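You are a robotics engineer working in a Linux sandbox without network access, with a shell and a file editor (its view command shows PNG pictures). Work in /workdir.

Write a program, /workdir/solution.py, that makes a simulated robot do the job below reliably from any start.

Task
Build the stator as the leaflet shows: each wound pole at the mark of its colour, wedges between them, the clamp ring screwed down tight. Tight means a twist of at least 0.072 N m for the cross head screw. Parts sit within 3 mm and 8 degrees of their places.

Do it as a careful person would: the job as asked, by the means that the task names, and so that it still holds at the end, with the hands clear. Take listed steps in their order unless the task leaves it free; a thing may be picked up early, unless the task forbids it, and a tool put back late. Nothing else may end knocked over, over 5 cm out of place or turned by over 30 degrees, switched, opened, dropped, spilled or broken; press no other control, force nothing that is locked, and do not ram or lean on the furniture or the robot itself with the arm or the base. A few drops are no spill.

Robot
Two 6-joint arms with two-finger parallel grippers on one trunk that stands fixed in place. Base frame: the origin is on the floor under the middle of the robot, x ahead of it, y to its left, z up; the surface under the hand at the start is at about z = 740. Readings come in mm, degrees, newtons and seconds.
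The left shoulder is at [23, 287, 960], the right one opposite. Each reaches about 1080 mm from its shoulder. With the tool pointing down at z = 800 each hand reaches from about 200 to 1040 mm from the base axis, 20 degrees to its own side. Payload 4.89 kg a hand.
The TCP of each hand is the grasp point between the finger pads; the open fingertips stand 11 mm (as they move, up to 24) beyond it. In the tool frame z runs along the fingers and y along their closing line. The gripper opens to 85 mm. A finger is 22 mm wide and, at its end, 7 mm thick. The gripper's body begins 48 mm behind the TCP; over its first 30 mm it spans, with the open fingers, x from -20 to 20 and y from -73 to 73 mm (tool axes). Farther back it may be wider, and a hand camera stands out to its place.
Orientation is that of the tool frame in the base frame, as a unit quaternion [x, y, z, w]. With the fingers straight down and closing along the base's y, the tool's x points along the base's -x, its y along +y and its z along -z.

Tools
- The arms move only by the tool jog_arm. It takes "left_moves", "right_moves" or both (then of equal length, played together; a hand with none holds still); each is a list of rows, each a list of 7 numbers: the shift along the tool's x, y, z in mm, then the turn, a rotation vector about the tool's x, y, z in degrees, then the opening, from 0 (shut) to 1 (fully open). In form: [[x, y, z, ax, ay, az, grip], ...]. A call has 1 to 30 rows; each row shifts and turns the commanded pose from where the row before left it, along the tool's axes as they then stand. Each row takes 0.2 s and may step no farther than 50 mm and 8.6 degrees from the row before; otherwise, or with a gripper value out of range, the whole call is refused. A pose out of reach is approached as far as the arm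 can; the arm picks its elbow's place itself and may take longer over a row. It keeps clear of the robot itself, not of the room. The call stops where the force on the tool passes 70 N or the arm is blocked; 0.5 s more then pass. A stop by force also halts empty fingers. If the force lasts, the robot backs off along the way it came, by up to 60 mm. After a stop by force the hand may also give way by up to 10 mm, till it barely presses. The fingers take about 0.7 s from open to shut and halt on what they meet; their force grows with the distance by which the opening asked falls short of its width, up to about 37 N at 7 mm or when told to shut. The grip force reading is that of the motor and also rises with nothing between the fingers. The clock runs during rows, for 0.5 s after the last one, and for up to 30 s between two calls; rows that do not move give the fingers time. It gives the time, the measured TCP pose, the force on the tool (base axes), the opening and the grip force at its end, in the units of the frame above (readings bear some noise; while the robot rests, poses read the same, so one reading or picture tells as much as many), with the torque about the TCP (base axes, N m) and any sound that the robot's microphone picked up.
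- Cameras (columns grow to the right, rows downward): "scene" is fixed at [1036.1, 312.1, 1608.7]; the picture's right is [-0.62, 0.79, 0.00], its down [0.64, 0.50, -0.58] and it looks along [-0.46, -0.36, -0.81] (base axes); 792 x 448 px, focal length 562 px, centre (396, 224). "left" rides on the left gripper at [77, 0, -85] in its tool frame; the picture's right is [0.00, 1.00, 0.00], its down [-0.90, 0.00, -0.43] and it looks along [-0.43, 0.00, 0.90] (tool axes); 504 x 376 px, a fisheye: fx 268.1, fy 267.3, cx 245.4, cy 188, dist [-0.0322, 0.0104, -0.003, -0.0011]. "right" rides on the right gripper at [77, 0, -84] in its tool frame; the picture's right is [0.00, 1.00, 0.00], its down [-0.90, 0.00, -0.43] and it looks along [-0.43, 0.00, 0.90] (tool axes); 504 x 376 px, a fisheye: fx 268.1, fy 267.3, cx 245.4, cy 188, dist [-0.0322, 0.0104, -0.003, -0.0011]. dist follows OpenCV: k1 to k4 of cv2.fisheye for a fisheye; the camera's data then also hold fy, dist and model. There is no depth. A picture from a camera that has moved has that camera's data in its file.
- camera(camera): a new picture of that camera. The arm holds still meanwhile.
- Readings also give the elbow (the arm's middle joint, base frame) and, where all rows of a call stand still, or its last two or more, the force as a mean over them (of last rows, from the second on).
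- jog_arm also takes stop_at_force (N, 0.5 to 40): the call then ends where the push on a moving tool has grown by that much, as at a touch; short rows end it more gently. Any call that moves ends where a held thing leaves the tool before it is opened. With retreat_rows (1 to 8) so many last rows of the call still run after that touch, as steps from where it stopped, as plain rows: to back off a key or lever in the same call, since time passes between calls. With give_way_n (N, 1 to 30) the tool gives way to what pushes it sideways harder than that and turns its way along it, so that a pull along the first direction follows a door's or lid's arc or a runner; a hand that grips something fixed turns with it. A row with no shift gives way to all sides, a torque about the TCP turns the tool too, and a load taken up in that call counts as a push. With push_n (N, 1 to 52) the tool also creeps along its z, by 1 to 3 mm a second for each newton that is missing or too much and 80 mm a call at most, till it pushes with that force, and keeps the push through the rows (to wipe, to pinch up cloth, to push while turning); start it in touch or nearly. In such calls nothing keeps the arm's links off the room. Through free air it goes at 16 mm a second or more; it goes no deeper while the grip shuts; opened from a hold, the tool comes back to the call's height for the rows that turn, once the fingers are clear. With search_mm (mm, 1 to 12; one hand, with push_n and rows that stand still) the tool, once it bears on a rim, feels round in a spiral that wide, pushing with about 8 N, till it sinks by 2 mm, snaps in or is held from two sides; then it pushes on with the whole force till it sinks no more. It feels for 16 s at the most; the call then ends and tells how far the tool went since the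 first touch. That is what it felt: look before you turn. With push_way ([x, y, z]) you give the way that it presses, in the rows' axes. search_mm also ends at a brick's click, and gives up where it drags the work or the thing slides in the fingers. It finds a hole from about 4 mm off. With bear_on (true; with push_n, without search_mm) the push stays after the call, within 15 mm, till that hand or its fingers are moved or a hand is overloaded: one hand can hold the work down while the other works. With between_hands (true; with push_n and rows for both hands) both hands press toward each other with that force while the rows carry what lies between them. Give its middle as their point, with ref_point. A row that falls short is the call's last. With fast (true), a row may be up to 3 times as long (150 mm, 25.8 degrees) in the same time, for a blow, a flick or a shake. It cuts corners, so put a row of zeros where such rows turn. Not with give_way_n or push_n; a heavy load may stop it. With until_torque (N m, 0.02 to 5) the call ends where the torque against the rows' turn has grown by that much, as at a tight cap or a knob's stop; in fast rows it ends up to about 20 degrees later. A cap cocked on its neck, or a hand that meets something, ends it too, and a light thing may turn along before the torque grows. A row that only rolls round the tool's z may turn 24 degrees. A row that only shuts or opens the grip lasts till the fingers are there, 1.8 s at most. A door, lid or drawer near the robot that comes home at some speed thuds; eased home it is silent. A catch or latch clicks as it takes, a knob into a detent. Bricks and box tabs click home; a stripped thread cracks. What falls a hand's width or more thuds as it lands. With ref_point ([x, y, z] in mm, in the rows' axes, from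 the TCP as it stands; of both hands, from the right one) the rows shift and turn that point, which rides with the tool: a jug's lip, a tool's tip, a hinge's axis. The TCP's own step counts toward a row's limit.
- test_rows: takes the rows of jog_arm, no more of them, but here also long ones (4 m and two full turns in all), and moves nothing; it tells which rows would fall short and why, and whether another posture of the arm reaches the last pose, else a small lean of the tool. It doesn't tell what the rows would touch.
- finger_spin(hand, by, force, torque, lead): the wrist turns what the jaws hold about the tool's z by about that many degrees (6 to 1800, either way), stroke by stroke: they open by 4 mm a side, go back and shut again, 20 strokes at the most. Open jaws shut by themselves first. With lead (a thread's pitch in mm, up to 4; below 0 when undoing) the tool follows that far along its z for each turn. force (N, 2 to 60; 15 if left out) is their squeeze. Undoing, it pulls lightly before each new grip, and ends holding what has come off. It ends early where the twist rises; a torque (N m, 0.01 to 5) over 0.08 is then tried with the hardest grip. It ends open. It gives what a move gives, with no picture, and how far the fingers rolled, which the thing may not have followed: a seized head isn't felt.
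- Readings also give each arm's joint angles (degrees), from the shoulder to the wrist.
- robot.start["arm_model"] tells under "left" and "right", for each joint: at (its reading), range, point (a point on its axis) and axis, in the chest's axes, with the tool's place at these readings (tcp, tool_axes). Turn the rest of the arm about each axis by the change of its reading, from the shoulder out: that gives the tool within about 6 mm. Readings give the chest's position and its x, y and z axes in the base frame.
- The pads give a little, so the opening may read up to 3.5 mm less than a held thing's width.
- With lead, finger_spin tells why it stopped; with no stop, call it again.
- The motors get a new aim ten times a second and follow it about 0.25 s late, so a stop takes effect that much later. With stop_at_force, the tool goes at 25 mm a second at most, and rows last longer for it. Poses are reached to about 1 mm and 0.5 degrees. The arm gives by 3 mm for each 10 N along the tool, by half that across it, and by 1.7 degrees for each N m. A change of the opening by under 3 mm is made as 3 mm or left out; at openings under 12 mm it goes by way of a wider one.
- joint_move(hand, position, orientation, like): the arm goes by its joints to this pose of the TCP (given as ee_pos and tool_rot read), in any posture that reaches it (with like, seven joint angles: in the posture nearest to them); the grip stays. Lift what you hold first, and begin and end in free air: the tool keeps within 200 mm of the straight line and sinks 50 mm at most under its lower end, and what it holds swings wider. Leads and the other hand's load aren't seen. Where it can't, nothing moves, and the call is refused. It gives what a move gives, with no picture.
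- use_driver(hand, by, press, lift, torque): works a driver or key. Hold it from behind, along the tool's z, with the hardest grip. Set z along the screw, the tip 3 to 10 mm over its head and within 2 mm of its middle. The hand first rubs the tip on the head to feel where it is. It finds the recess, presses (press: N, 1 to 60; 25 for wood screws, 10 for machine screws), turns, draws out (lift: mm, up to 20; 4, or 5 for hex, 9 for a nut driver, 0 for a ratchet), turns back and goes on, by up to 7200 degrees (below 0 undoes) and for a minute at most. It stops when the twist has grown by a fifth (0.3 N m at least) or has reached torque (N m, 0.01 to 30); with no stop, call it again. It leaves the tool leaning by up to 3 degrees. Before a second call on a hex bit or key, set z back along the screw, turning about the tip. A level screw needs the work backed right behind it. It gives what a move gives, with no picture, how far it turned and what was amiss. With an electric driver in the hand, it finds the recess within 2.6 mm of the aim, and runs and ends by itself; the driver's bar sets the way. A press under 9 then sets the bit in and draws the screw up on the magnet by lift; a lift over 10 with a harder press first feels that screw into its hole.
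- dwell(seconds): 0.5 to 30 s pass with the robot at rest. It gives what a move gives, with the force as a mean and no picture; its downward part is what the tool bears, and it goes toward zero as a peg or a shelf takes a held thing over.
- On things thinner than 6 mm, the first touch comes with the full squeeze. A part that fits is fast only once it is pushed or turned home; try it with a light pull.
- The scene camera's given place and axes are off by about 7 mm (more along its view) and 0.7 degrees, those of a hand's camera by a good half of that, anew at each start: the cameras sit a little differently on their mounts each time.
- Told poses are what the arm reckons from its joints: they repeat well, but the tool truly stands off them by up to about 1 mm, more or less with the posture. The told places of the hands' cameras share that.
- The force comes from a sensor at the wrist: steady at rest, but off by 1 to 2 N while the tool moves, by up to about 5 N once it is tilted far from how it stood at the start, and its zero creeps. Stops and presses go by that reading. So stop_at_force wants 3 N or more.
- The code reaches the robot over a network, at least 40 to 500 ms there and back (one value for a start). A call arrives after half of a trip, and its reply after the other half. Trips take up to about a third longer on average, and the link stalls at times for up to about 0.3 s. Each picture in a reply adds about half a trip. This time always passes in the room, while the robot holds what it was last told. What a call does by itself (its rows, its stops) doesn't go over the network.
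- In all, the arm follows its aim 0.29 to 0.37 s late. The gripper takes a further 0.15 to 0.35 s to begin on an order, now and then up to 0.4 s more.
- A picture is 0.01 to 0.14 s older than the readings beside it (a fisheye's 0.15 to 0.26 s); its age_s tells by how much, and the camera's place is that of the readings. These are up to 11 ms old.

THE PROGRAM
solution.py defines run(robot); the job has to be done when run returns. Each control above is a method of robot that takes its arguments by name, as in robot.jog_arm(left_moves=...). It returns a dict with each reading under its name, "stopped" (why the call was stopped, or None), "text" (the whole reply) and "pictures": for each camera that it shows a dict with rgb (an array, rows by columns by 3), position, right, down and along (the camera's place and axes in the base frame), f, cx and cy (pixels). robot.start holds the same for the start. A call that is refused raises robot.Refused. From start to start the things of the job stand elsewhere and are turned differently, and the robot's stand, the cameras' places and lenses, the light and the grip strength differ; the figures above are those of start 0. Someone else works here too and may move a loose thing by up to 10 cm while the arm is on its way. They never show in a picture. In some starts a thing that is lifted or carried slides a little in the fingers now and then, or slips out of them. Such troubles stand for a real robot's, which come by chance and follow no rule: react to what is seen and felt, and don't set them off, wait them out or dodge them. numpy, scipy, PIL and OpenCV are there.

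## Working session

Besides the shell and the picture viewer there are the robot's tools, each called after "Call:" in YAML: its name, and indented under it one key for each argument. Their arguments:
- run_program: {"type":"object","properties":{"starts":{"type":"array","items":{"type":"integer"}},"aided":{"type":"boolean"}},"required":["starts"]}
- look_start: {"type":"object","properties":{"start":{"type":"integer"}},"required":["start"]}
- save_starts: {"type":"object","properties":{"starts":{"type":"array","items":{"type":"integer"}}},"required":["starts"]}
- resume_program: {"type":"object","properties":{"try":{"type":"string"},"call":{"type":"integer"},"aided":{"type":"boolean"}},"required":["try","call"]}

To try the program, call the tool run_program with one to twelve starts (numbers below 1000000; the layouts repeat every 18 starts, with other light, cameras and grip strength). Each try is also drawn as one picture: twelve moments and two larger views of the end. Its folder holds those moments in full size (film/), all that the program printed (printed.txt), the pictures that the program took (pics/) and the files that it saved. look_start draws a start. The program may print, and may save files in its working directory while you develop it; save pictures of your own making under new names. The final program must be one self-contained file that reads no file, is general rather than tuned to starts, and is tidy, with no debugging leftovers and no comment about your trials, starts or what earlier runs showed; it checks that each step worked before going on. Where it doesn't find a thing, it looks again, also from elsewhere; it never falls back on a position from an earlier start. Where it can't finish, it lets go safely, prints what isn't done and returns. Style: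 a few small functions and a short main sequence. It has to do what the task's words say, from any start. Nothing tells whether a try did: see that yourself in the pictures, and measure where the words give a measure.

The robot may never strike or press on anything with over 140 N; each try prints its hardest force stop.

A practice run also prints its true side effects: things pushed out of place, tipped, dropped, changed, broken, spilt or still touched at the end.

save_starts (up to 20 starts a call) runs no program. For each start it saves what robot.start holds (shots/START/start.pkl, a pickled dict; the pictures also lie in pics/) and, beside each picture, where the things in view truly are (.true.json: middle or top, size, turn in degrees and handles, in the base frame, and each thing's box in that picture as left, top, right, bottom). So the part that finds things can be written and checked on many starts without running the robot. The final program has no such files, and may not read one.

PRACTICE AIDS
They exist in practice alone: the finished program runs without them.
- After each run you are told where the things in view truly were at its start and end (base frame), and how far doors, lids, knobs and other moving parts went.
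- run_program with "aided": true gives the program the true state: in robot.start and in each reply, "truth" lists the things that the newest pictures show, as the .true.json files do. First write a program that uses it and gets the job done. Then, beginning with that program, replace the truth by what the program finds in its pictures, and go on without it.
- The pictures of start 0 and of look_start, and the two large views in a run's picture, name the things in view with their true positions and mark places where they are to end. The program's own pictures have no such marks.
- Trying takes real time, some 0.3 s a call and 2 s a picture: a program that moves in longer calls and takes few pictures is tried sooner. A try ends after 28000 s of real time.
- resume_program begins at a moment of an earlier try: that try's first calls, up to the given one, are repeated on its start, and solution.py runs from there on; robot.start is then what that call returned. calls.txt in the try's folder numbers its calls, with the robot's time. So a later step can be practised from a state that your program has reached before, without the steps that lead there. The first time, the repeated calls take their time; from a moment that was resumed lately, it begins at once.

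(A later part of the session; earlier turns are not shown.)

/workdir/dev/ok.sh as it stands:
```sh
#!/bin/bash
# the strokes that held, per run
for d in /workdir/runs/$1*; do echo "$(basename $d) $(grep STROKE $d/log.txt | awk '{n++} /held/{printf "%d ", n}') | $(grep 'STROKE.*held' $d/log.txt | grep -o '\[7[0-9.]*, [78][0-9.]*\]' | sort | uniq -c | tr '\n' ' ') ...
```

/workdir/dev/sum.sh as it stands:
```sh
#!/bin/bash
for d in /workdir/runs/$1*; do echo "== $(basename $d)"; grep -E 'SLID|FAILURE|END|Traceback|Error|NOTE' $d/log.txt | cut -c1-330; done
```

Call:
run_program:
  starts: [8105,8108,9000,9009,9011,9015]
  aided: true

```text
start 8105: the program ran to its end; ended at 1979 s after 1003 calls; force stops 0; side effects: none; picture: runs/056_start8105/film.png
truly, at the start (base frame, mm): insulating disc middle [881.0, -196.0, 749.0], turned -129.0 degrees; red wound pole middle [840.0, -71.0, 768.0], turned -74.0 degrees; yellow wound pole middle [918.0, -78.0, 768.0], turned -109.0 degrees; blue wound pole middle [1020.0, -70.0, 768.0], turned -93.0 degrees; red wound pole middle [790.0, 53.0, 768.0], turned -5.0 degrees; yellow wound pole middle [905.0, 65.0, 768.0], turned -83.0 degrees; blue wound pole middle [981.0, 22.0, 768.0], turned -100.0 degrees; slot wedge middle [550.0, 6.0, 771.0], turned -90.0 degrees; slot wedge middle [500.0, 6.0, 771.0], turned -90.0 degrees; slot wedge middle [450.0, 6.0, 771.0], turned -90.0 degrees; slot wedge middle [550.0, -44.0, 771.0], turned -90.0 degrees; slot wedge middle [500.0, -44.0, 771.0], turned -90.0 degrees; slot wedge middle [450.0, -44.0, 771.0], turned -90.0 degrees; clamp ring middle [501.0, -207.0, 745.0], turned -120.0 degrees; cross head screw middle [556.0, 75.0, 753.0], turned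 -180.0 degrees; cross head screw middle [520.0, 75.0, 753.0], turned -180.0 degrees
truly, at the end (base frame, mm): insulating disc middle [710.0, -115.0, 757.0], turned -134.0 degrees; red wound pole middle [668.0, -114.0, 778.0], turned -180.0 degrees; yellow wound pole middle [731.0, -78.0, 778.0], turned 60.0 degrees; blue wound pole middle [689.0, -79.0, 778.0], turned 120.0 degrees; red wound pole middle [753.0, -115.0, 778.0], turned 0.0 degrees; yellow wound pole middle [689.0, -151.0, 778.0], turned -120.0 degrees; blue wound pole middle [731.0, -152.0, 778.0], turned -60.0 degrees; slot wedge middle [672.0, -136.0, 777.0], turned -152.0 degrees; slot wedge middle [748.0, -137.0, 777.0], turned -29.0 degrees; slot wedge middle [710.0, -71.0, 777.0], turned 90.0 degrees; slot wedge middle [672.0, -92.0, 777.0], turned 150.0 degrees; slot wedge middle [710.0, -158.0, 777.0], turned -90.0 degrees; slot wedge middle [748.0, -93.0, 777.0], turned 29.0 degrees; clamp ring middle [718.0, -111.0, 793.0], turned -60.0 degrees; cross head screw middle [644.0, -77.0, 789.0], turned 78.0 degrees
Looking again: the fingers did not get round the yellow pole.
The stator is built and its screws are tight.

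start 8108: the program ran to its end; ended at 2161 s after 1276 calls; force stops 0; side effects: none; picture: runs/056_start8108/film.png
truly, at the start (base frame, mm): insulating disc middle [920.0, 74.0, 749.0], turned -99.0 degrees; red wound pole middle [811.0, 83.0, 768.0], turned 4.0 degrees; yellow wound pole middle [828.0, 157.0, 768.0], turned -175.0 degrees; blue wound pole middle [867.0, 252.0, 768.0], turned -95.0 degrees; red wound pole middle [727.0, -56.0, 768.0], turned 20.0 degrees; yellow wound pole middle [765.0, 150.0, 768.0], turned 42.0 degrees; blue wound pole middle [660.0, 103.0, 768.0], turned 81.0 degrees; slot wedge middle [745.0, -250.0, 771.0], turned 0.0 degrees; slot wedge middle [745.0, -300.0, 771.0], turned 0.0 degrees; slot wedge middle [745.0, -350.0, 771.0], turned 0.0 degrees; slot wedge middle [795.0, -250.0, 771.0], turned 0.0 degrees; slot wedge middle [795.0, -300.0, 771.0], turned 0.0 degrees; slot wedge middle [795.0, -350.0, 771.0], turned 0.0 degrees; clamp ring middle [919.0, -361.0, 745.0], turned 170.0 degrees
truly, at the end (base frame, mm): insulating disc middle [865.0, -90.0, 757.0], turned -98.0 degrees; red wound pole middle [865.0, -132.0, 778.0], turned -90.0 degrees; yellow wound pole middle [829.0, -69.0, 778.0], turned 150.0 degrees; blue wound pole middle [828.0, -112.0, 778.0], turned -151.0 degrees; red wound pole middle [865.0, -48.0, 778.0], turned 90.0 degrees; yellow wound pole middle [902.0, -112.0, 778.0], turned -30.0 degrees; blue wound pole middle [902.0, -69.0, 778.0], turned 30.0 degrees; slot wedge middle [842.0, -128.0, 777.0], turned -121.0 degrees; slot wedge middle [909.0, -90.0, 777.0], turned 0.0 degrees; slot wedge middle [887.0, -52.0, 777.0], turned 60.0 degrees; slot wedge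 middle [887.0, -129.0, 777.0], turned -60.0 degrees; slot wedge middle [843.0, -52.0, 777.0], turned 119.0 degrees; slot wedge middle [821.0, -90.0, 777.0], turned -178.0 degrees; clamp ring middle [861.0, -98.0, 793.0], turned 150.0 degrees; cross head screw middle [827.0, -24.0, 789.0], turned -118.0 degrees; cross head screw middle [941.0, -90.0, 789.0], turned -121.0 degrees
Looking again: the yellow pole is not where it was.
Looking again: the fingers did not get round the wedge.
The stator is built and its screws are tight.

start 9000: the program ran to its end; ended at 1710 s after 883 calls; force stops 0; side effects: none; picture: runs/056_start9000/film.png
truly, at the start (base frame, mm): insulating disc middle [830.0, -200.0, 749.0], turned -5.0 degrees; red wound pole middle [822.0, -53.0, 768.0], turned -7.0 degrees; yellow wound pole middle [873.0, -108.0, 768.0], turned -88.0 degrees; blue wound pole middle [929.0, -60.0, 768.0], turned -112.0 degrees; red wound pole middle [718.0, 76.0, 768.0], turned -68.0 degrees; yellow wound pole middle [823.0, 29.0, 768.0], turned -100.0 degrees; blue wound pole middle [889.0, 43.0, 768.0], turned -84.0 degrees; slot wedge middle [500.0, 6.0, 771.0], turned -90.0 degrees; slot wedge middle [450.0, 6.0, 771.0], turned -90.0 degrees; slot wedge middle [400.0, 6.0, 771.0], turned -90.0 degrees; slot wedge middle [500.0, -44.0, 771.0], turned -90.0 degrees; slot wedge middle [450.0, -44.0, 771.0], turned -90.0 degrees; slot wedge middle [400.0, -44.0, 771.0], turned -90.0 degrees; clamp ring middle [405.0, -217.0, 745.0], turned 96.0 degrees; cross head screw middle [506.0, 75.0, 753.0], turned -180.0 degrees; cross head screw middle [470.0, 75.0, 753.0], turned -180.0 degrees
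truly, at the end (base frame, mm): insulating disc middle [660.0, -115.0, 757.0], turned -5.0 degrees; red wound pole middle [702.0, -115.0, 778.0], turned 0.0 degrees; yellow wound pole middle [681.0, -78.0, 778.0], turned 60.0 degrees; blue wound pole middle [681.0, -152.0, 778.0], turned -60.0 degrees; red wound pole middle [617.0, -115.0, 778.0], turned -180.0 degrees; yellow wound pole middle [639.0, -152.0, 778.0], turned -120.0 degrees; blue wound pole middle [639.0, -79.0, 778.0], turned 120.0 degrees; slot wedge middle [699.0, -137.0, 777.0], turned -30.0 degrees; slot wedge middle [622.0, -137.0, 777.0], turned -150.0 degrees; slot wedge middle [622.0, -93.0, 777.0], turned 148.0 degrees; slot wedge middle [660.0, -159.0, 777.0], turned -90.0 degrees; slot wedge middle [660.0, -72.0, 777.0], turned 90.0 degrees; slot wedge middle [698.0, -93.0, 777.0], turned 30.0 degrees; clamp ring middle [653.0, -110.0, 793.0], turned 60.0 degrees; cross head screw middle [660.0, -191.0, 789.0], turned 78.0 degrees; cross head screw middle [594.0, -77.0, 789.0], turned 104.0 degrees
The stator is built and its screws are tight.

start 9009: the program ran to its end; ended at 3470 s after 1631 calls; force stops 0; side effects: none; picture: runs/056_start9009/film.png
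truly, at the start (base frame, mm): insulating disc middle [941.0, 81.0, 749.0], turned -81.0 degrees; red wound pole middle [710.0, 2.0, 768.0], turned -28.0 degrees; yellow wound pole middle [697.0, 119.0, 768.0], turned 31.0 degrees; blue wound pole middle [815.0, 110.0, 768.0], turned -9.0 degrees; red wound pole middle [846.0, 41.0, 768.0], turned 8.0 degrees; yellow wound pole middle [692.0, 62.0, 768.0], turned 0.0 degrees; blue wound pole middle [843.0, 256.0, 768.0], turned -7.0 degrees; slot wedge middle [744.0, -250.0, 771.0], turned 0.0 degrees; slot wedge middle [744.0, -300.0, 771.0], turned 0.0 degrees; slot wedge middle [744.0, -350.0, 771.0], turned 0.0 degrees; slot wedge middle [794.0, -250.0, 771.0], turned 0.0 degrees; slot wedge middle [794.0, -300.0, 771.0], turned 0.0 degrees; slot wedge middle [794.0, -350.0, 771.0], turned 0.0 degrees; clamp ring middle [940.0, -287.0, 745.0], turned -28.0 degrees; cross head screw middle [675.0, -244.0, 753.0], turned -90.0 degrees; cross head screw middle [675.0, -280.0, 753.0], turned -90.0 degrees
truly, at the end (base frame, mm): insulating disc middle [865.0, -90.0, 757.0], turned -83.0 degrees; red wound pole middle [865.0, -132.0, 778.0], turned -90.0 degrees; yellow wound pole middle [828.0, -69.0, 778.0], turned 150.0 degrees; blue wound pole middle [828.0, -112.0, 778.0], turned -150.0 degrees; red wound pole middle [865.0, -48.0, 778.0], turned 90.0 degrees; yellow wound pole middle [902.0, -111.0, 778.0], turned -30.0 degrees; blue wound pole middle [902.0, -69.0, 778.0], turned 30.0 degrees; slot wedge middle [821.0, -91.0, 777.0], turned 180.0 degrees; slot wedge middle [887.0, -52.0, 777.0], turned 60.0 degrees; slot wedge middle [910.0, -90.0, 777.0], turned -1.0 degrees; slot wedge middle [842.0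, -129.0, 777.0], turned -120.0 degrees; slot wedge middle [886.0, -127.0, 777.0], turned -60.0 degrees; slot wedge middle [843.0, -52.0, 777.0], turned 117.0 degrees; clamp ring middle [860.0, -83.0, 793.0], turned 30.0 degrees; cross head screw middle [827.0, -25.0, 789.0], turned -127.0 degrees; cross head screw middle [941.0, -90.0, 789.0], turned -152.0 degrees
Looking again: the yellow pole is not where it was.
Looking again: the wedge slipped out of the fingers.
Looking again: the driver slipped out of the fingers.
Looking again: the driver is not where it was.
Looking again: the left arm has no clear way.
The stator is built and its screws are tight.

start 9011: the program ran to its end; ended at 2188 s after 1275 calls; force stops 0; side effects: none; picture: runs/056_start9011/film.png
truly, at the start (base frame, mm): insulating disc middle [986.0, 197.0, 749.0], turned 180.0 degrees; red wound pole middle [839.0, 154.0, 768.0], turned -122.0 degrees; yellow wound pole middle [855.0, 221.0, 768.0], turned 10.0 degrees; blue wound pole middle [841.0, 343.0, 768.0], turned 6.0 degrees; red wound pole middle [671.0, 86.0, 768.0], turned 49.0 degrees; yellow wound pole middle [782.0, 230.0, 768.0], turned 24.0 degrees; blue wound pole middle [711.0, 179.0, 768.0], turned -26.0 degrees; slot wedge middle [744.0, -150.0, 771.0], turned 0.0 degrees; slot wedge middle [744.0, -200.0, 771.0], turned 0.0 degrees; slot wedge middle [744.0, -250.0, 771.0], turned 0.0 degrees; slot wedge middle [794.0, -150.0, 771.0], turned 0.0 degrees; slot wedge middle [794.0, -200.0, 771.0], turned 0.0 degrees; slot wedge middle [794.0, -250.0, 771.0], turned 0.0 degrees; clamp ring middle [939.0, -198.0, 745.0], turned -30.0 degrees; cross head screw middle [675.0, -144.0,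 753.0], turned -90.0 degrees; cross head screw middle [675.0, -180.0, 753.0], turned -90.0 degrees
truly, at the end (base frame, mm): insulating disc middle [865.0, 10.0, 757.0], turned 174.0 degrees; red wound pole middle [865.0, 51.0, 778.0], turned 90.0 degrees; yellow wound pole middle [901.0, -12.0, 778.0], turned -31.0 degrees; blue wound pole middle [901.0, 31.0, 778.0], turned 29.0 degrees; red wound pole middle [865.0, -33.0, 778.0], turned -90.0 degrees; yellow wound pole middle [829.0, 30.0, 778.0], turned 150.0 degrees; blue wound pole middle [829.0, -11.0, 778.0], turned -151.0 degrees; slot wedge middle [843.0, 49.0, 777.0], turned 120.0 degrees; slot wedge middle [843.0, -29.0, 777.0], turned -121.0 degrees; slot wedge middle [821.0, 10.0, 777.0], turned -180.0 degrees; slot wedge middle [887.0, 48.0, 777.0], turned 60.0 degrees; slot wedge middle [909.0, 9.0, 777.0], turned 0.0 degrees; slot wedge middle [887.0, -28.0, 777.0], turned -64.0 degrees; clamp ring middle [860.0, 17.0, 793.0], turned 30.0 degrees; cross head screw middle [827.0, 75.0, 789.0], turned -133.0 degrees; cross head screw middle [941.0, 10.0, 789.0], turned -134.0 degrees
Looking again: the left arm has no clear way.
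Looking again: the left arm has no clear way.
The stator is built and its screws are tight.

start 9015: the program ran to its end; ended at 2005 s after 1081 calls; force stops 0; side effects: none; picture: runs/056_start9015/film.png
truly, at the start (base frame, mm): insulating disc middle [833.0, -225.0, 749.0], turned 164.0 degrees; red wound pole middle [817.0, -115.0, 768.0], turned -18.0 degrees; yellow wound pole middle [873.0, -123.0, 768.0], turned -105.0 degrees; blue wound pole middle [949.0, -128.0, 768.0], turned -137.0 degrees; red wound pole middle [806.0, -33.0, 768.0], turned -67.0 degrees; yellow wound pole middle [844.0, 37.0, 768.0], turned -20.0 degrees; blue wound pole middle [994.0, -58.0, 768.0], turned -92.0 degrees; slot wedge middle [500.0, -44.0, 771.0], turned -90.0 degrees; slot wedge middle [450.0, -44.0, 771.0], turned -90.0 degrees; slot wedge middle [400.0, -44.0, 771.0], turned -90.0 degrees; slot wedge middle [500.0, -94.0, 771.0], turned -90.0 degrees; slot wedge middle [450.0, -94.0, 771.0], turned -90.0 degrees; slot wedge middle [400.0, -94.0, 771.0], turned -90.0 degrees; clamp ring middle [452.0, -231.0, 745.0], turned -161.0 degrees; cross head screw middle [506.0, 25.0, 753.0], turned -180.0 degrees; cross head screw middle [470.0, 25.0, 753.0], turned -180.0 degrees
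truly, at the end (base frame, mm): insulating disc middle [660.0, -164.0, 757.0], turned 165.0 degrees; red wound pole middle [617.0, -165.0, 778.0], turned -180.0 degrees; yellow wound pole middle [639.0, -202.0, 778.0], turned -120.0 degrees; blue wound pole middle [681.0, -201.0, 778.0], turned -60.0 degrees; red wound pole middle [703.0, -165.0, 778.0], turned 1.0 degrees; yellow wound pole middle [682.0, -129.0, 779.0], turned 63.0 degrees; blue wound pole middle [638.0, -129.0, 779.0], turned 116.0 degrees; slot wedge middle [660.0, -209.0, 777.0], turned -91.0 degrees; slot wedge middle [698.0, -187.0, 777.0], turned -27.0 degrees; slot wedge middle [699.0, -143.0, 777.0], turned 31.0 degrees; slot wedge middle [622.0, -188.0, 777.0], turned -150.0 degrees; slot wedge middle [621.0, -143.0, 777.0], turned 149.0 degrees; slot wedge middle [659.0, -124.0, 778.0], turned 86.0 degrees; clamp ring middle [660.0, -174.0, 793.0], turned -180.0 degrees
Looking again: the driver slipped out of the fingers.
Looking again: the right arm was stopped on its way.
Looking again: the driver is not where it was.
Looking again: the driver is not where it was.
Looking again: the driver is not where it was.
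Looking again: the driver is not where it was.
Looking again: the driver is not where it was.
Looking again: the driver is not where it was.
Looking again: the driver is not where it was.
Looking again: the driver is not where it was.
Looking again: the driver is not where it was.
Looking again: the driver is not where it was.
Looking again: the driver is not where it was.
Looking again: the driver is not where it was.
Looking again: the driver is not where it was.
Looking again: the driver is not where it was.
Looking again: the driver is not where it was.
Looking again: the driver is not where it was.
Looking again: the driver is not where it was.
Looking again: the driver is not where it was.
Looking again: the driver is not where it was.
Looking again: the driver is not where it was.
Looking again: the driver is not where it was.
Stopped, as too many tries failed. Not done: screw (2 to tighten).
```

```bash
cd /workdir/dev; ./sum.sh 056 | uniq -f3 | cut -c1-240; ./ok.sh 056
```

```text
== 056_start8105
[108 236s] FAILURE the fingers did not get round the yellow pole
[165 388s] SLID yellow pole travel/jog tool [2.0, 1.0, 2.4] base [0.7, -1.5, -2.8] tilt 0 -> 1 at [731.0, -77.0, 846.0] w 12.1
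[166 388s] NOTE seen slid yellow pole [0.4, -0.0, -3.1, -0.0, -0.0, -0.0]
[269 584s] SLID wedge travel/jog tool [0.4, 0.7, 2.7] base [0.5, 0.7, -2.7] tilt 1 -> 0 at [671.0, -136.0, 844.0] w 13.9
[270 584s] NOTE seen slid wedge [0.0, 1.9, -4.9, -1.1, 0.0, -0.0]
[362 748s] SLID wedge set_in/jog tool [1.4, 1.4, 2.0] base [1.4, -1.4, -2.0] tilt 0 -> 0 at [710.0, -72.0, 832.0] w 13.9
[1003 1979s] END 325 MB
== 056_start8108
[126 246s] FAILURE the yellow pole is not where it was
[334 633s] FAILURE the fingers did not get round the wedge
[1276 2161s] END 296 MB
== 056_start9000
[883 1710s] END 326 MB
== 056_start9009
[127 303s] FAILURE the yellow pole is not where it was
[239 593s] FAILURE the wedge slipped out of the fingers
[545 1299s] FAILURE the driver slipped out of the fingers
[1311 2832s] FAILURE the driver is not where it was
[1373 2960s] FAILURE the left arm has no clear way
[1631 3469s] END 327 MB
== 056_start9011
[39 100s] FAILURE the left arm has no clear way
[146 333s] SLID red pole travel/jog tool [-2.3, -1.5, -0.3] base [2.3, -1.5, 0.3] tilt 1 -> 1 at [865.0, -34.0, 849.0] w 12.0
[307 602s] SLID wedge set_in/jog tool [2.2, -1.4, -0.1] base [1.4, -2.2, 0.1] tilt 0 -> 1 at [823.0, 9.0, 834.0] w 14.0
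[331 640s] NOTE seen slid wedge [-0.7, 4.1, -3.8, -1.3, -0.0, -0.0]
[1275 2188s] END 293 MB
== 056_start9015
[180 350s] SLID blue pole travel/jog tool [2.1, 0.4, 2.5] base [-0.7, 0.0, -3.2] tilt 0 -> 1 at [577.0, -19.0, 797.0] w 12.0
[181 350s] NOTE seen slid blue pole [-0.4, -1.3, -2.1, -1.3, 0.0, 0.0]
[351 616s] SLID clamp ring travel/jog tool [1.8, 0.1, 5.2] base [-0.3, 0.8, -5.4] tilt 0 -> 4 at [660.0, -173.0, 829.0] w 12.9
[681 1202s] FAILURE the driver slipped out of the fingers
[682 1204s] FAILURE the right arm was stopped on its way
[700 1240s] FAILURE the driver is not where it was
[1080 2001s] FAILURE too many tries failed
[1081 2005s] END 305 MB
056_start8105 13 14 27 28 41 42  |       4 [780.0, 798.0] 
056_start8108 25 26 51 52 84 85  |       4 [780.0, 798.0] 
056_start9000 13 14 27 28 41 42  |       4 [780.0, 798.0] 
056_start9009 25 26 51 52 79 80  |       4 [780.0, 798.0] 
056_start9011 13 14 39 40 65 66  |       4 [780.0, 798.0] 
056_start9015 13 14  | 
```

View /workdir/runs/056_start9015/film.png

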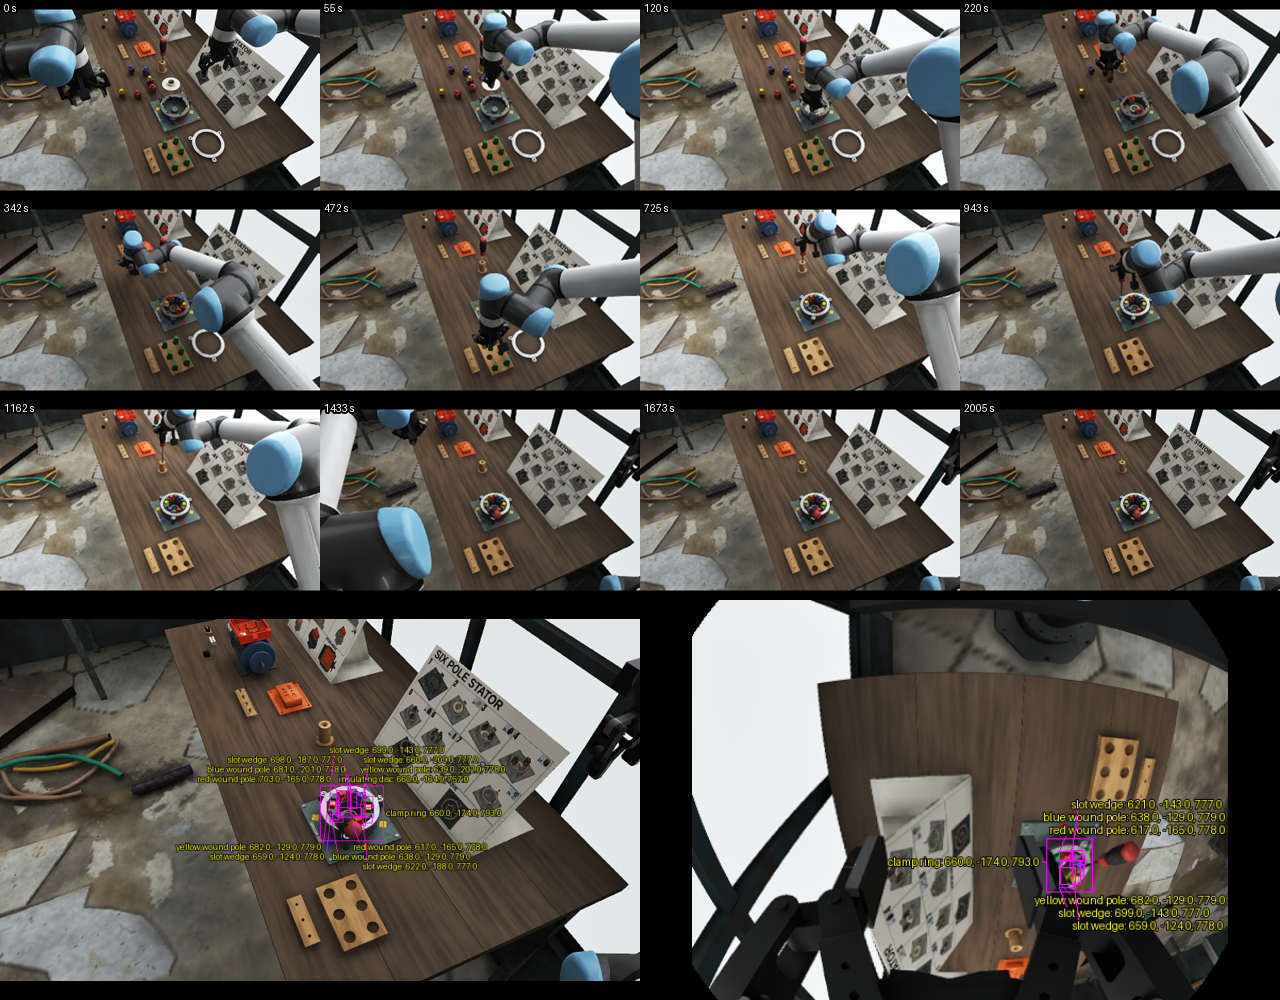

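```bash
cd /workdir/runs; sed -n '/^\[64[0-9] /,/^\[684 /p' 056_start9015/log.txt | cut -c1-230 | tail -62; echo; grep -n -B6 'no clear way' 056_start9011/log.txt | cut -c1-200; grep -n -B14 'no clear way' 056_start9009/log.txt | cut -c1-200; cat 056_start9011/printed.txt
```

```text
[640 1123s]   mv set_tip/jog r 1  [593.7, -126.3, 996.9] F [-0.6, 0.1, 1.0] Mz -0.13 w 31.9  
[641 1126s]   mv lower/jog r 18 {'stop_at_force': 3} [593.6, -126.3, 988.9] F [-1.1, -0.5, 2.2] Mz -0.16 w 31.9 stopped in row 10 (right hand): the force on the tool changed by as much as was asked; the commanded pose now  
[642 1132s]   mv turn_screw/jog r 26 {'push_n': 10, 'until_torque': 0.65} [593.6, -124.7, 987.9] F [-0.2, -1.5, 9.8] Mz 0.0 w 31.9  
[642 1132s] STROKE tip [-0.4, 0.4, -4.2] -> [1.7, -1.5, -5.2]  (-169.0, [782.0, 800.0], [1.1, -0.8])
[643 1132s]   mv swing_back/jog r 1  [593.4, -125.0, 1005.0] F [0.2, 1.4, -1.3] Mz 0.01 w 31.9  
[644 1138s]   mv swing_back/jog r 25  [592.4, -127.8, 1004.8] F [-0.7, -0.6, 0.6] Mz -0.16 w 31.9  
[645 1138s] FIT see_held/see_held driver pic [73] 0.55->0.66 d [-0.7, 0.2, -0.3, 0.0, 0.4, 0.0] at [592.3, -127.3, 814.4] 114 
[645 1138s] FIT see_held/see_held driver pic [73] 0.55->0.66 d [-0.2, 0.0, -0.5, 0.0, 0.5, 0.0] at [592.3, -127.2, 814.3] 114 
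[645 1138s] TIP [130.0, 0.5, 139.1] axis [0.0, 0.4] pad [3.2, -0.4, 186.0]
[646 1140s]   mv set_tip/jog r 1  [594.0, -127.2, 997.1] F [-0.5, -0.3, 0.7] Mz -0.13 w 31.9  
[647 1141s]   mv set_tip/jog r 1  [593.5, -125.6, 995.9] F [-0.8, -0.4, 0.6] Mz -0.17 w 31.9  
[648 1143s]   mv lower/jog r 17 {'stop_at_force': 3} [593.4, -125.3, 989.3] F [-0.3, 0.0, 1.9] Mz -0.12 w 31.9 stopped in row 10 (right hand): the force on the tool changed by as much as was asked; the commanded pose now  
[649 1149s]   mv turn_screw/jog r 26 {'push_n': 10, 'until_torque': 0.65} [593.5, -125.2, 988.2] F [1.3, -0.1, 10.1] Mz -0.02 w 31.9  
[649 1149s] STROKE tip [0.0, 0.5, -4.1] -> [1.8, -1.3, -5.2]  (9.0, [782.0, 800.0], [1.1, -0.8])
[650 1150s]   mv swing_back/jog r 1  [593.2, -125.9, 1004.9] F [1.2, 0.4, -2.0] Mz -0.04 w 31.9  
[651 1156s]   mv swing_back/jog r 25  [592.1, -127.0, 1005.8] F [0.0, -0.2, 1.1] Mz -0.08 w 31.9  
[652 1156s] FIT see_held/see_held driver pic [74] 0.39->0.67 d [-0.4, 0.5, -1.1, -0.0, 0.4, -0.0] at [591.1, -128.4, 814.4] 114 
[652 1156s] FIT see_held/see_held driver pic [74] 0.40->0.67 d [-0.4, 0.0, -1.1, 0.0, 0.4, -0.0] at [591.1, -128.4, 814.4] 114 
[652 1156s] TIP [131.0, 0.7, 139.5] axis [-0.0, 0.4] pad [3.5, -0.9, 187.0]
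[653 1161s]   mv travel/jog r 19  [947.6, -225.0, 1024.1] F [-0.3, 0.4, -1.0] Mz -0.01 w 31.9  
[654 1161s] FIT see_held/see_held driver pic [75] 0.48->0.56 d [0.1, 0.2, -0.3, -0.4, 0.1, -0.0] at [948.6, -224.5, 832.4] 0 
[654 1161s] FIT see_held/see_held driver pic [75] 0.54->0.56 d [0.1, 0.0, -0.3, -0.0, 0.1, -0.0] at [948.6, -224.5, 832.4] 0 
[654 1161s] TIP [131.4, -0.4, 139.6] axis [-0.5, 0.5] pad [3.4, -1.2, 187.3]
[655 1162s]   mv set_in/jog r 2  [947.1, -223.7, 996.0] F [-0.1, 0.5, -0.3] Mz 0.01 w 31.9  
[656 1169s]   mv lower/jog r 30 {'stop_at_force': 4} [948.7, -224.1, 938.9] F [0.0, 0.9, 0.4] Mz -0.01 w 31.9  
[657 1170s]   mv lower/jog r 2 {'stop_at_force': 4} [948.4, -223.6, 937.7] F [-0.4, 0.1, 1.9] Mz 0.06 w 31.9 stopped in row 2 (right hand): the force on the tool changed by as much as was asked; the commanded pose now l 
[658 1172s]   mv fingers/jog r 1  [948.4, -223.7, 937.7] F [-0.2, 0.5, 0.9] Mz 0.01 w 59.9  
[659 1173s]   mv release/jog r 2  [948.3, -224.0, 962.3] F [-0.2, 0.5, 1.0] Mz 0.0 w 59.9  
[660 1174s]   mv release/jog r 2  [930.5, -223.4, 980.7] F [0.1, 1.3, 0.1] Mz -0.08 w 59.9  
[661 1175s]   mv fingers/jog r 1  [930.6, -223.5, 980.7] F [-0.1, 1.0, 0.0] Mz -0.04 w 59.9  
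[662 1176s]   mv travel/jog r 1  [905.6, -222.9, 961.6] F [0.3, -0.2, 0.2] Mz 0.08 w 59.9  
[663 1176s] FIT use_driver/approach driver pic [76] 0.41->0.49 d [-2.4, 1.1, 0.0, 0.0, 0.0, 0.0] at [945.7, -221.7, 746.0] 0 
[664 1176s] FIT use_driver/find_stand driver's stand pic [77] 0.20->0.45 d [2.5, -0.9, 0.0, 0.0, 0.0, 0.0] at [948.2, -222.7, 740.0] 0 
[665 1178s]   mv take/jog r 1  [921.2, -221.7, 942.8] F [-0.5, 0.5, 0.7] Mz 0.0 w 59.9  
[666 1180s]   mv take/jog r 9 {'stop_at_force': 5} [938.0, -222.1, 924.8] F [-0.3, 0.8, 0.6] Mz 0.0 w 59.9  
[667 1182s]   mv fingers/jog r 1  [938.0, -222.1, 924.7] F [-0.3, 0.7, 0.7] Mz 0.0 w 31.9  
[668 1184s]   mv take/jog r 8  [937.6, -222.0, 1004.8] F [-0.1, 0.4, -0.3] Mz 0.01 w 24.9  
[669 1184s] FIT see_held/see_held driver pic [78] 0.17->0.21 d [2.1, 1.0, 0.6, -0.5, 0.3, -0.0] at [946.6, -222.8, 826.8] 0 
[669 1184s] FIT see_held/see_held driver pic [78] 0.18->0.41 d [-3.1, 0.0, 1.2, 0.0, 5.3, -0.0] at [927.1, -222.6, 828.4] 0 
[669 1184s] TIP [127.8, -0.3, 122.0] axis [-0.5, 5.2] pad [-1.2, -1.1, 172.6]
[670 1188s]   mv travel/jog r 9  [588.4, -130.0, 996.4] F [0.7, 0.8, 2.2] Mz -0.06 w 24.9  
[671 1191s]   mv idle_twists/jog r 12  [591.4, -121.0, 996.2] F [-0.4, 1.2, 2.1] Mz 0.08 w 23.5  
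[672 1192s]   mv idle_twists/jog r 2  [589.9, -123.1, 995.7] F [-1.5, 0.3, 3.6] Mz 0.02 w 23.2  
[673 1193s]   mv idle_twists/jog r 2  [589.1, -123.4, 995.1] F [-2.1, 0.5, 4.7] Mz -0.09 w 22.4  
[674 1194s]   mv idle_twists/jog r 2  [588.0, -124.5, 996.6] F [-3.6, 0.2, 6.1] Mz -0.1 w 22.1  
[675 1195s]   mv idle_twists/jog r 2  [587.8, -127.1, 997.4] F [-5.3, -1.6, 10.6] Mz -0.2 w 21.6  
[676 1196s]   mv idle_twists/jog r 2  [586.6, -126.9, 998.9] F [-6.7, 0.2, 17.9] Mz -0.06 w 12.9  
[677 1198s]   mv idle_twists/jog r 2  [587.0, -128.9, 999.5] F [-10.4, -0.7, 23.1] Mz -0.05 w 11.2  
[678 1199s]   mv idle_twists/jog r 2  [587.7, -131.3, 999.8] F [-13.8, -1.1, 35.3] Mz -0.13 w 10.4  
[679 1200s]   mv idle_twists/jog r 2  [588.7, -130.9, 999.9] F [-18.5, -1.6, 46.7] Mz 0.04 w 4.8  
[680 1201s]   mv idle_twists/jog r 2  [592.1, -133.3, 994.3] F [-16.8, -1.2, 44.6] Mz -0.04 w 0.3  
[681 1202s]   mv jog/jog r 5  [592.4, -133.0, 993.7] F [-16.2, -0.7, 43.1] Mz -0.04 w 0.3  
[681 1202s] FAILURE the driver slipped out of the fingers
[682 1204s]   mv travel/jog r 10  [559.9, -226.5, 1021.3] F [-0.1, 0.6, 1.2] Mz -0.06 w 0.0 stopped in row 3 (right hand): the held thing left the tool; the commanded pose is now the measured one 
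[682 1204s] FAILURE the right arm was stopped on its way
[683 1206s]   mv travel/jog r 8  [350.3, -400.1, 1149.4] F [0.2, 0.4, 0.7] Mz -0.05 w 0.0  
[684 1211s]   mv travel/jog l 19  [869.6, 98.6, 1079.6] F [0.1, -0.3, 1.8] Mz -0.01 w 0.0  

53-[36 62s] STATE disc
54-[36 62s] PLAN disc [987.0, 200.0, 740.0] ('left', 10.0, [865.0, 10.0, 748.0], [-5.0, 801.0, 769.0, -10.0, -3.0, -15.0])
55-[36 62s] PLAN disc [987.0, 200.0, 740.0] ('left', 10.0, [865.0, 10.0, 748.0], [-5.0, 801.0, 769.0, -10.0, -3.0, -15.0])
56-[37 93s]   mv travel/jog r 1  [823.3, 18.1, 929.6] F [-0.8, 0.3, -0.6] Mz -0.02 w 0.0  
57-[38 98s]   mv travel/jog r 21  [351.3, -402.6, 1148.4] F [0.5, -0.1, -0.2] Mz -0.01 w 0.0  
58-[39 100s]   mv fingers/jog l 1  [348.7, 399.0, 1149.0] F [0.2, 0.2, -0.1] Mz 0.01 w 57.2  
59:[39 100s] FAILURE the left arm has no clear way
--
92-[54 123s] PLAN disc [990.0, 196.0, 740.0] ('left', 20.0, [865.0, 10.0, 748.0], [-7.0, 773.0, 770.0, -19.0, 6.0, 16.0])
93-[55 148s]   mv fingers/jog l 1  [349.5, 399.1, 1151.1] F [0.3, 0.5, 0.4] Mz 0.0 w 56.4  
94-[56 153s]   mv travel/jog l 19  [968.6, 192.4, 986.8] F [0.2, 0.0, -0.8] Mz 0.0 w 56.4  
95-[57 155s]   mv travel/jog l 5  [970.1, 191.8, 817.6] F [0.3, 0.2, -0.8] Mz 0.01 w 56.4  
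96-[58 155s] FIT bring/approach disc pic [18] 0.40->0.78 d [-3.9, -0.5, 0.0, 0.0, 0.0, 0.0] at [986.6, 195.3, 740.0] 0 | true insulatin d[-0.6, 1.7, 0.0] yaw 180.0 tilt 0 z [740.0, 758.0]
97-[58 155s] PLAN disc [987.0, 195.0, 740.0] ('left', 10.0, [865.0, 10.0, 748.0], [-5.0, 801.0, 769.0, -10.0, -3.0, -15.0])
98:[58 155s] FAILURE the left arm has no clear way
1779-[1362 2944s]   mv travel/jog l 11  [883.9, 204.8, 1021.0] F [-0.2, 1.7, -2.2] Mz -0.21 w 61.7  
1780-[1363 2946s]   mv travel/jog l 2  [883.0, 203.7, 961.6] F [-0.3, 1.5, -1.5] Mz -0.18 w 61.7  
1781-[1364 2946s] FIT use_driver/approach driver pic [194] 0.36->0.56 d [9.7, -2.8, 0.0, 0.0, 0.0, -0.0] at [934.8, 194.5, 746.0] 60 
1782-[1365 2946s] FIT use_driver/find_stand driver's stand pic [195] 0.08->0.43 d [-10.2, 2.8, 0.0, 0.0, 0.0, 0.0] at [924.6, 197.3, 740.0] 0 
1783-[1366 2948s]   mv take/jog l 2  [910.3, 199.2, 944.0] F [-1.3, 2.0, -1.7] Mz -0.22 w 61.7  
1784-[1367 2951s]   mv take/jog l 9 {'stop_at_force': 5} [925.9, 196.8, 924.1] F [-0.4, 2.2, -1.4] Mz -0.25 w 61.7  
1785-[1368 2953s]   mv settle/jog l 1  [927.1, 194.9, 924.7] F [-0.2, 2.0, -1.6] Mz -0.25 w 61.7  
1786-[1369 2954s]   mv settle/jog l 1  [926.7, 196.6, 924.8] F [-0.1, 1.6, -1.9] Mz -0.2 w 61.7  
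1787-[1370 2955s]   mv settle/jog l 1  [926.7, 196.5, 924.9] F [-0.5, 1.7, -2.1] Mz -0.19 w 61.7  
1788-[1371 2957s]   mv fingers/jog l 1  [926.7, 196.5, 925.0] F [-0.5, 1.5, -2.0] Mz -0.18 w 29.4  
1789-[1372 2960s]   mv take/jog l 9  [926.9, 195.9, 1004.9] F [-0.5, 1.8, -3.3] Mz -0.2 w 29.4  
1790-[1373 2960s] FIT see_held/see_held driver pic [196] 0.29->0.43 d [-2.0, -0.4, -0.8, 0.5, 1.0, 0.0] at [930.1, 196.8, 825.2] 60 
1791-[1373 2960s] FIT see_held/see_held driver pic [196] 0.31->0.58 d [-3.7, -0.0, 1.2, -0.1, 2.6, -0.0] at [923.8, 197.6, 827.4] 60 
1792-[1373 2960s] TIP [123.4, 0.5, 127.5] axis [1.9, 2.2] pad [0.1, 0.9, 173.2]
1793:[1373 2960s] FAILURE the left arm has no clear way
Looking again: the left arm has no clear way.
Looking again: the left arm has no clear way.
The stator is built and its screws are tight.
```

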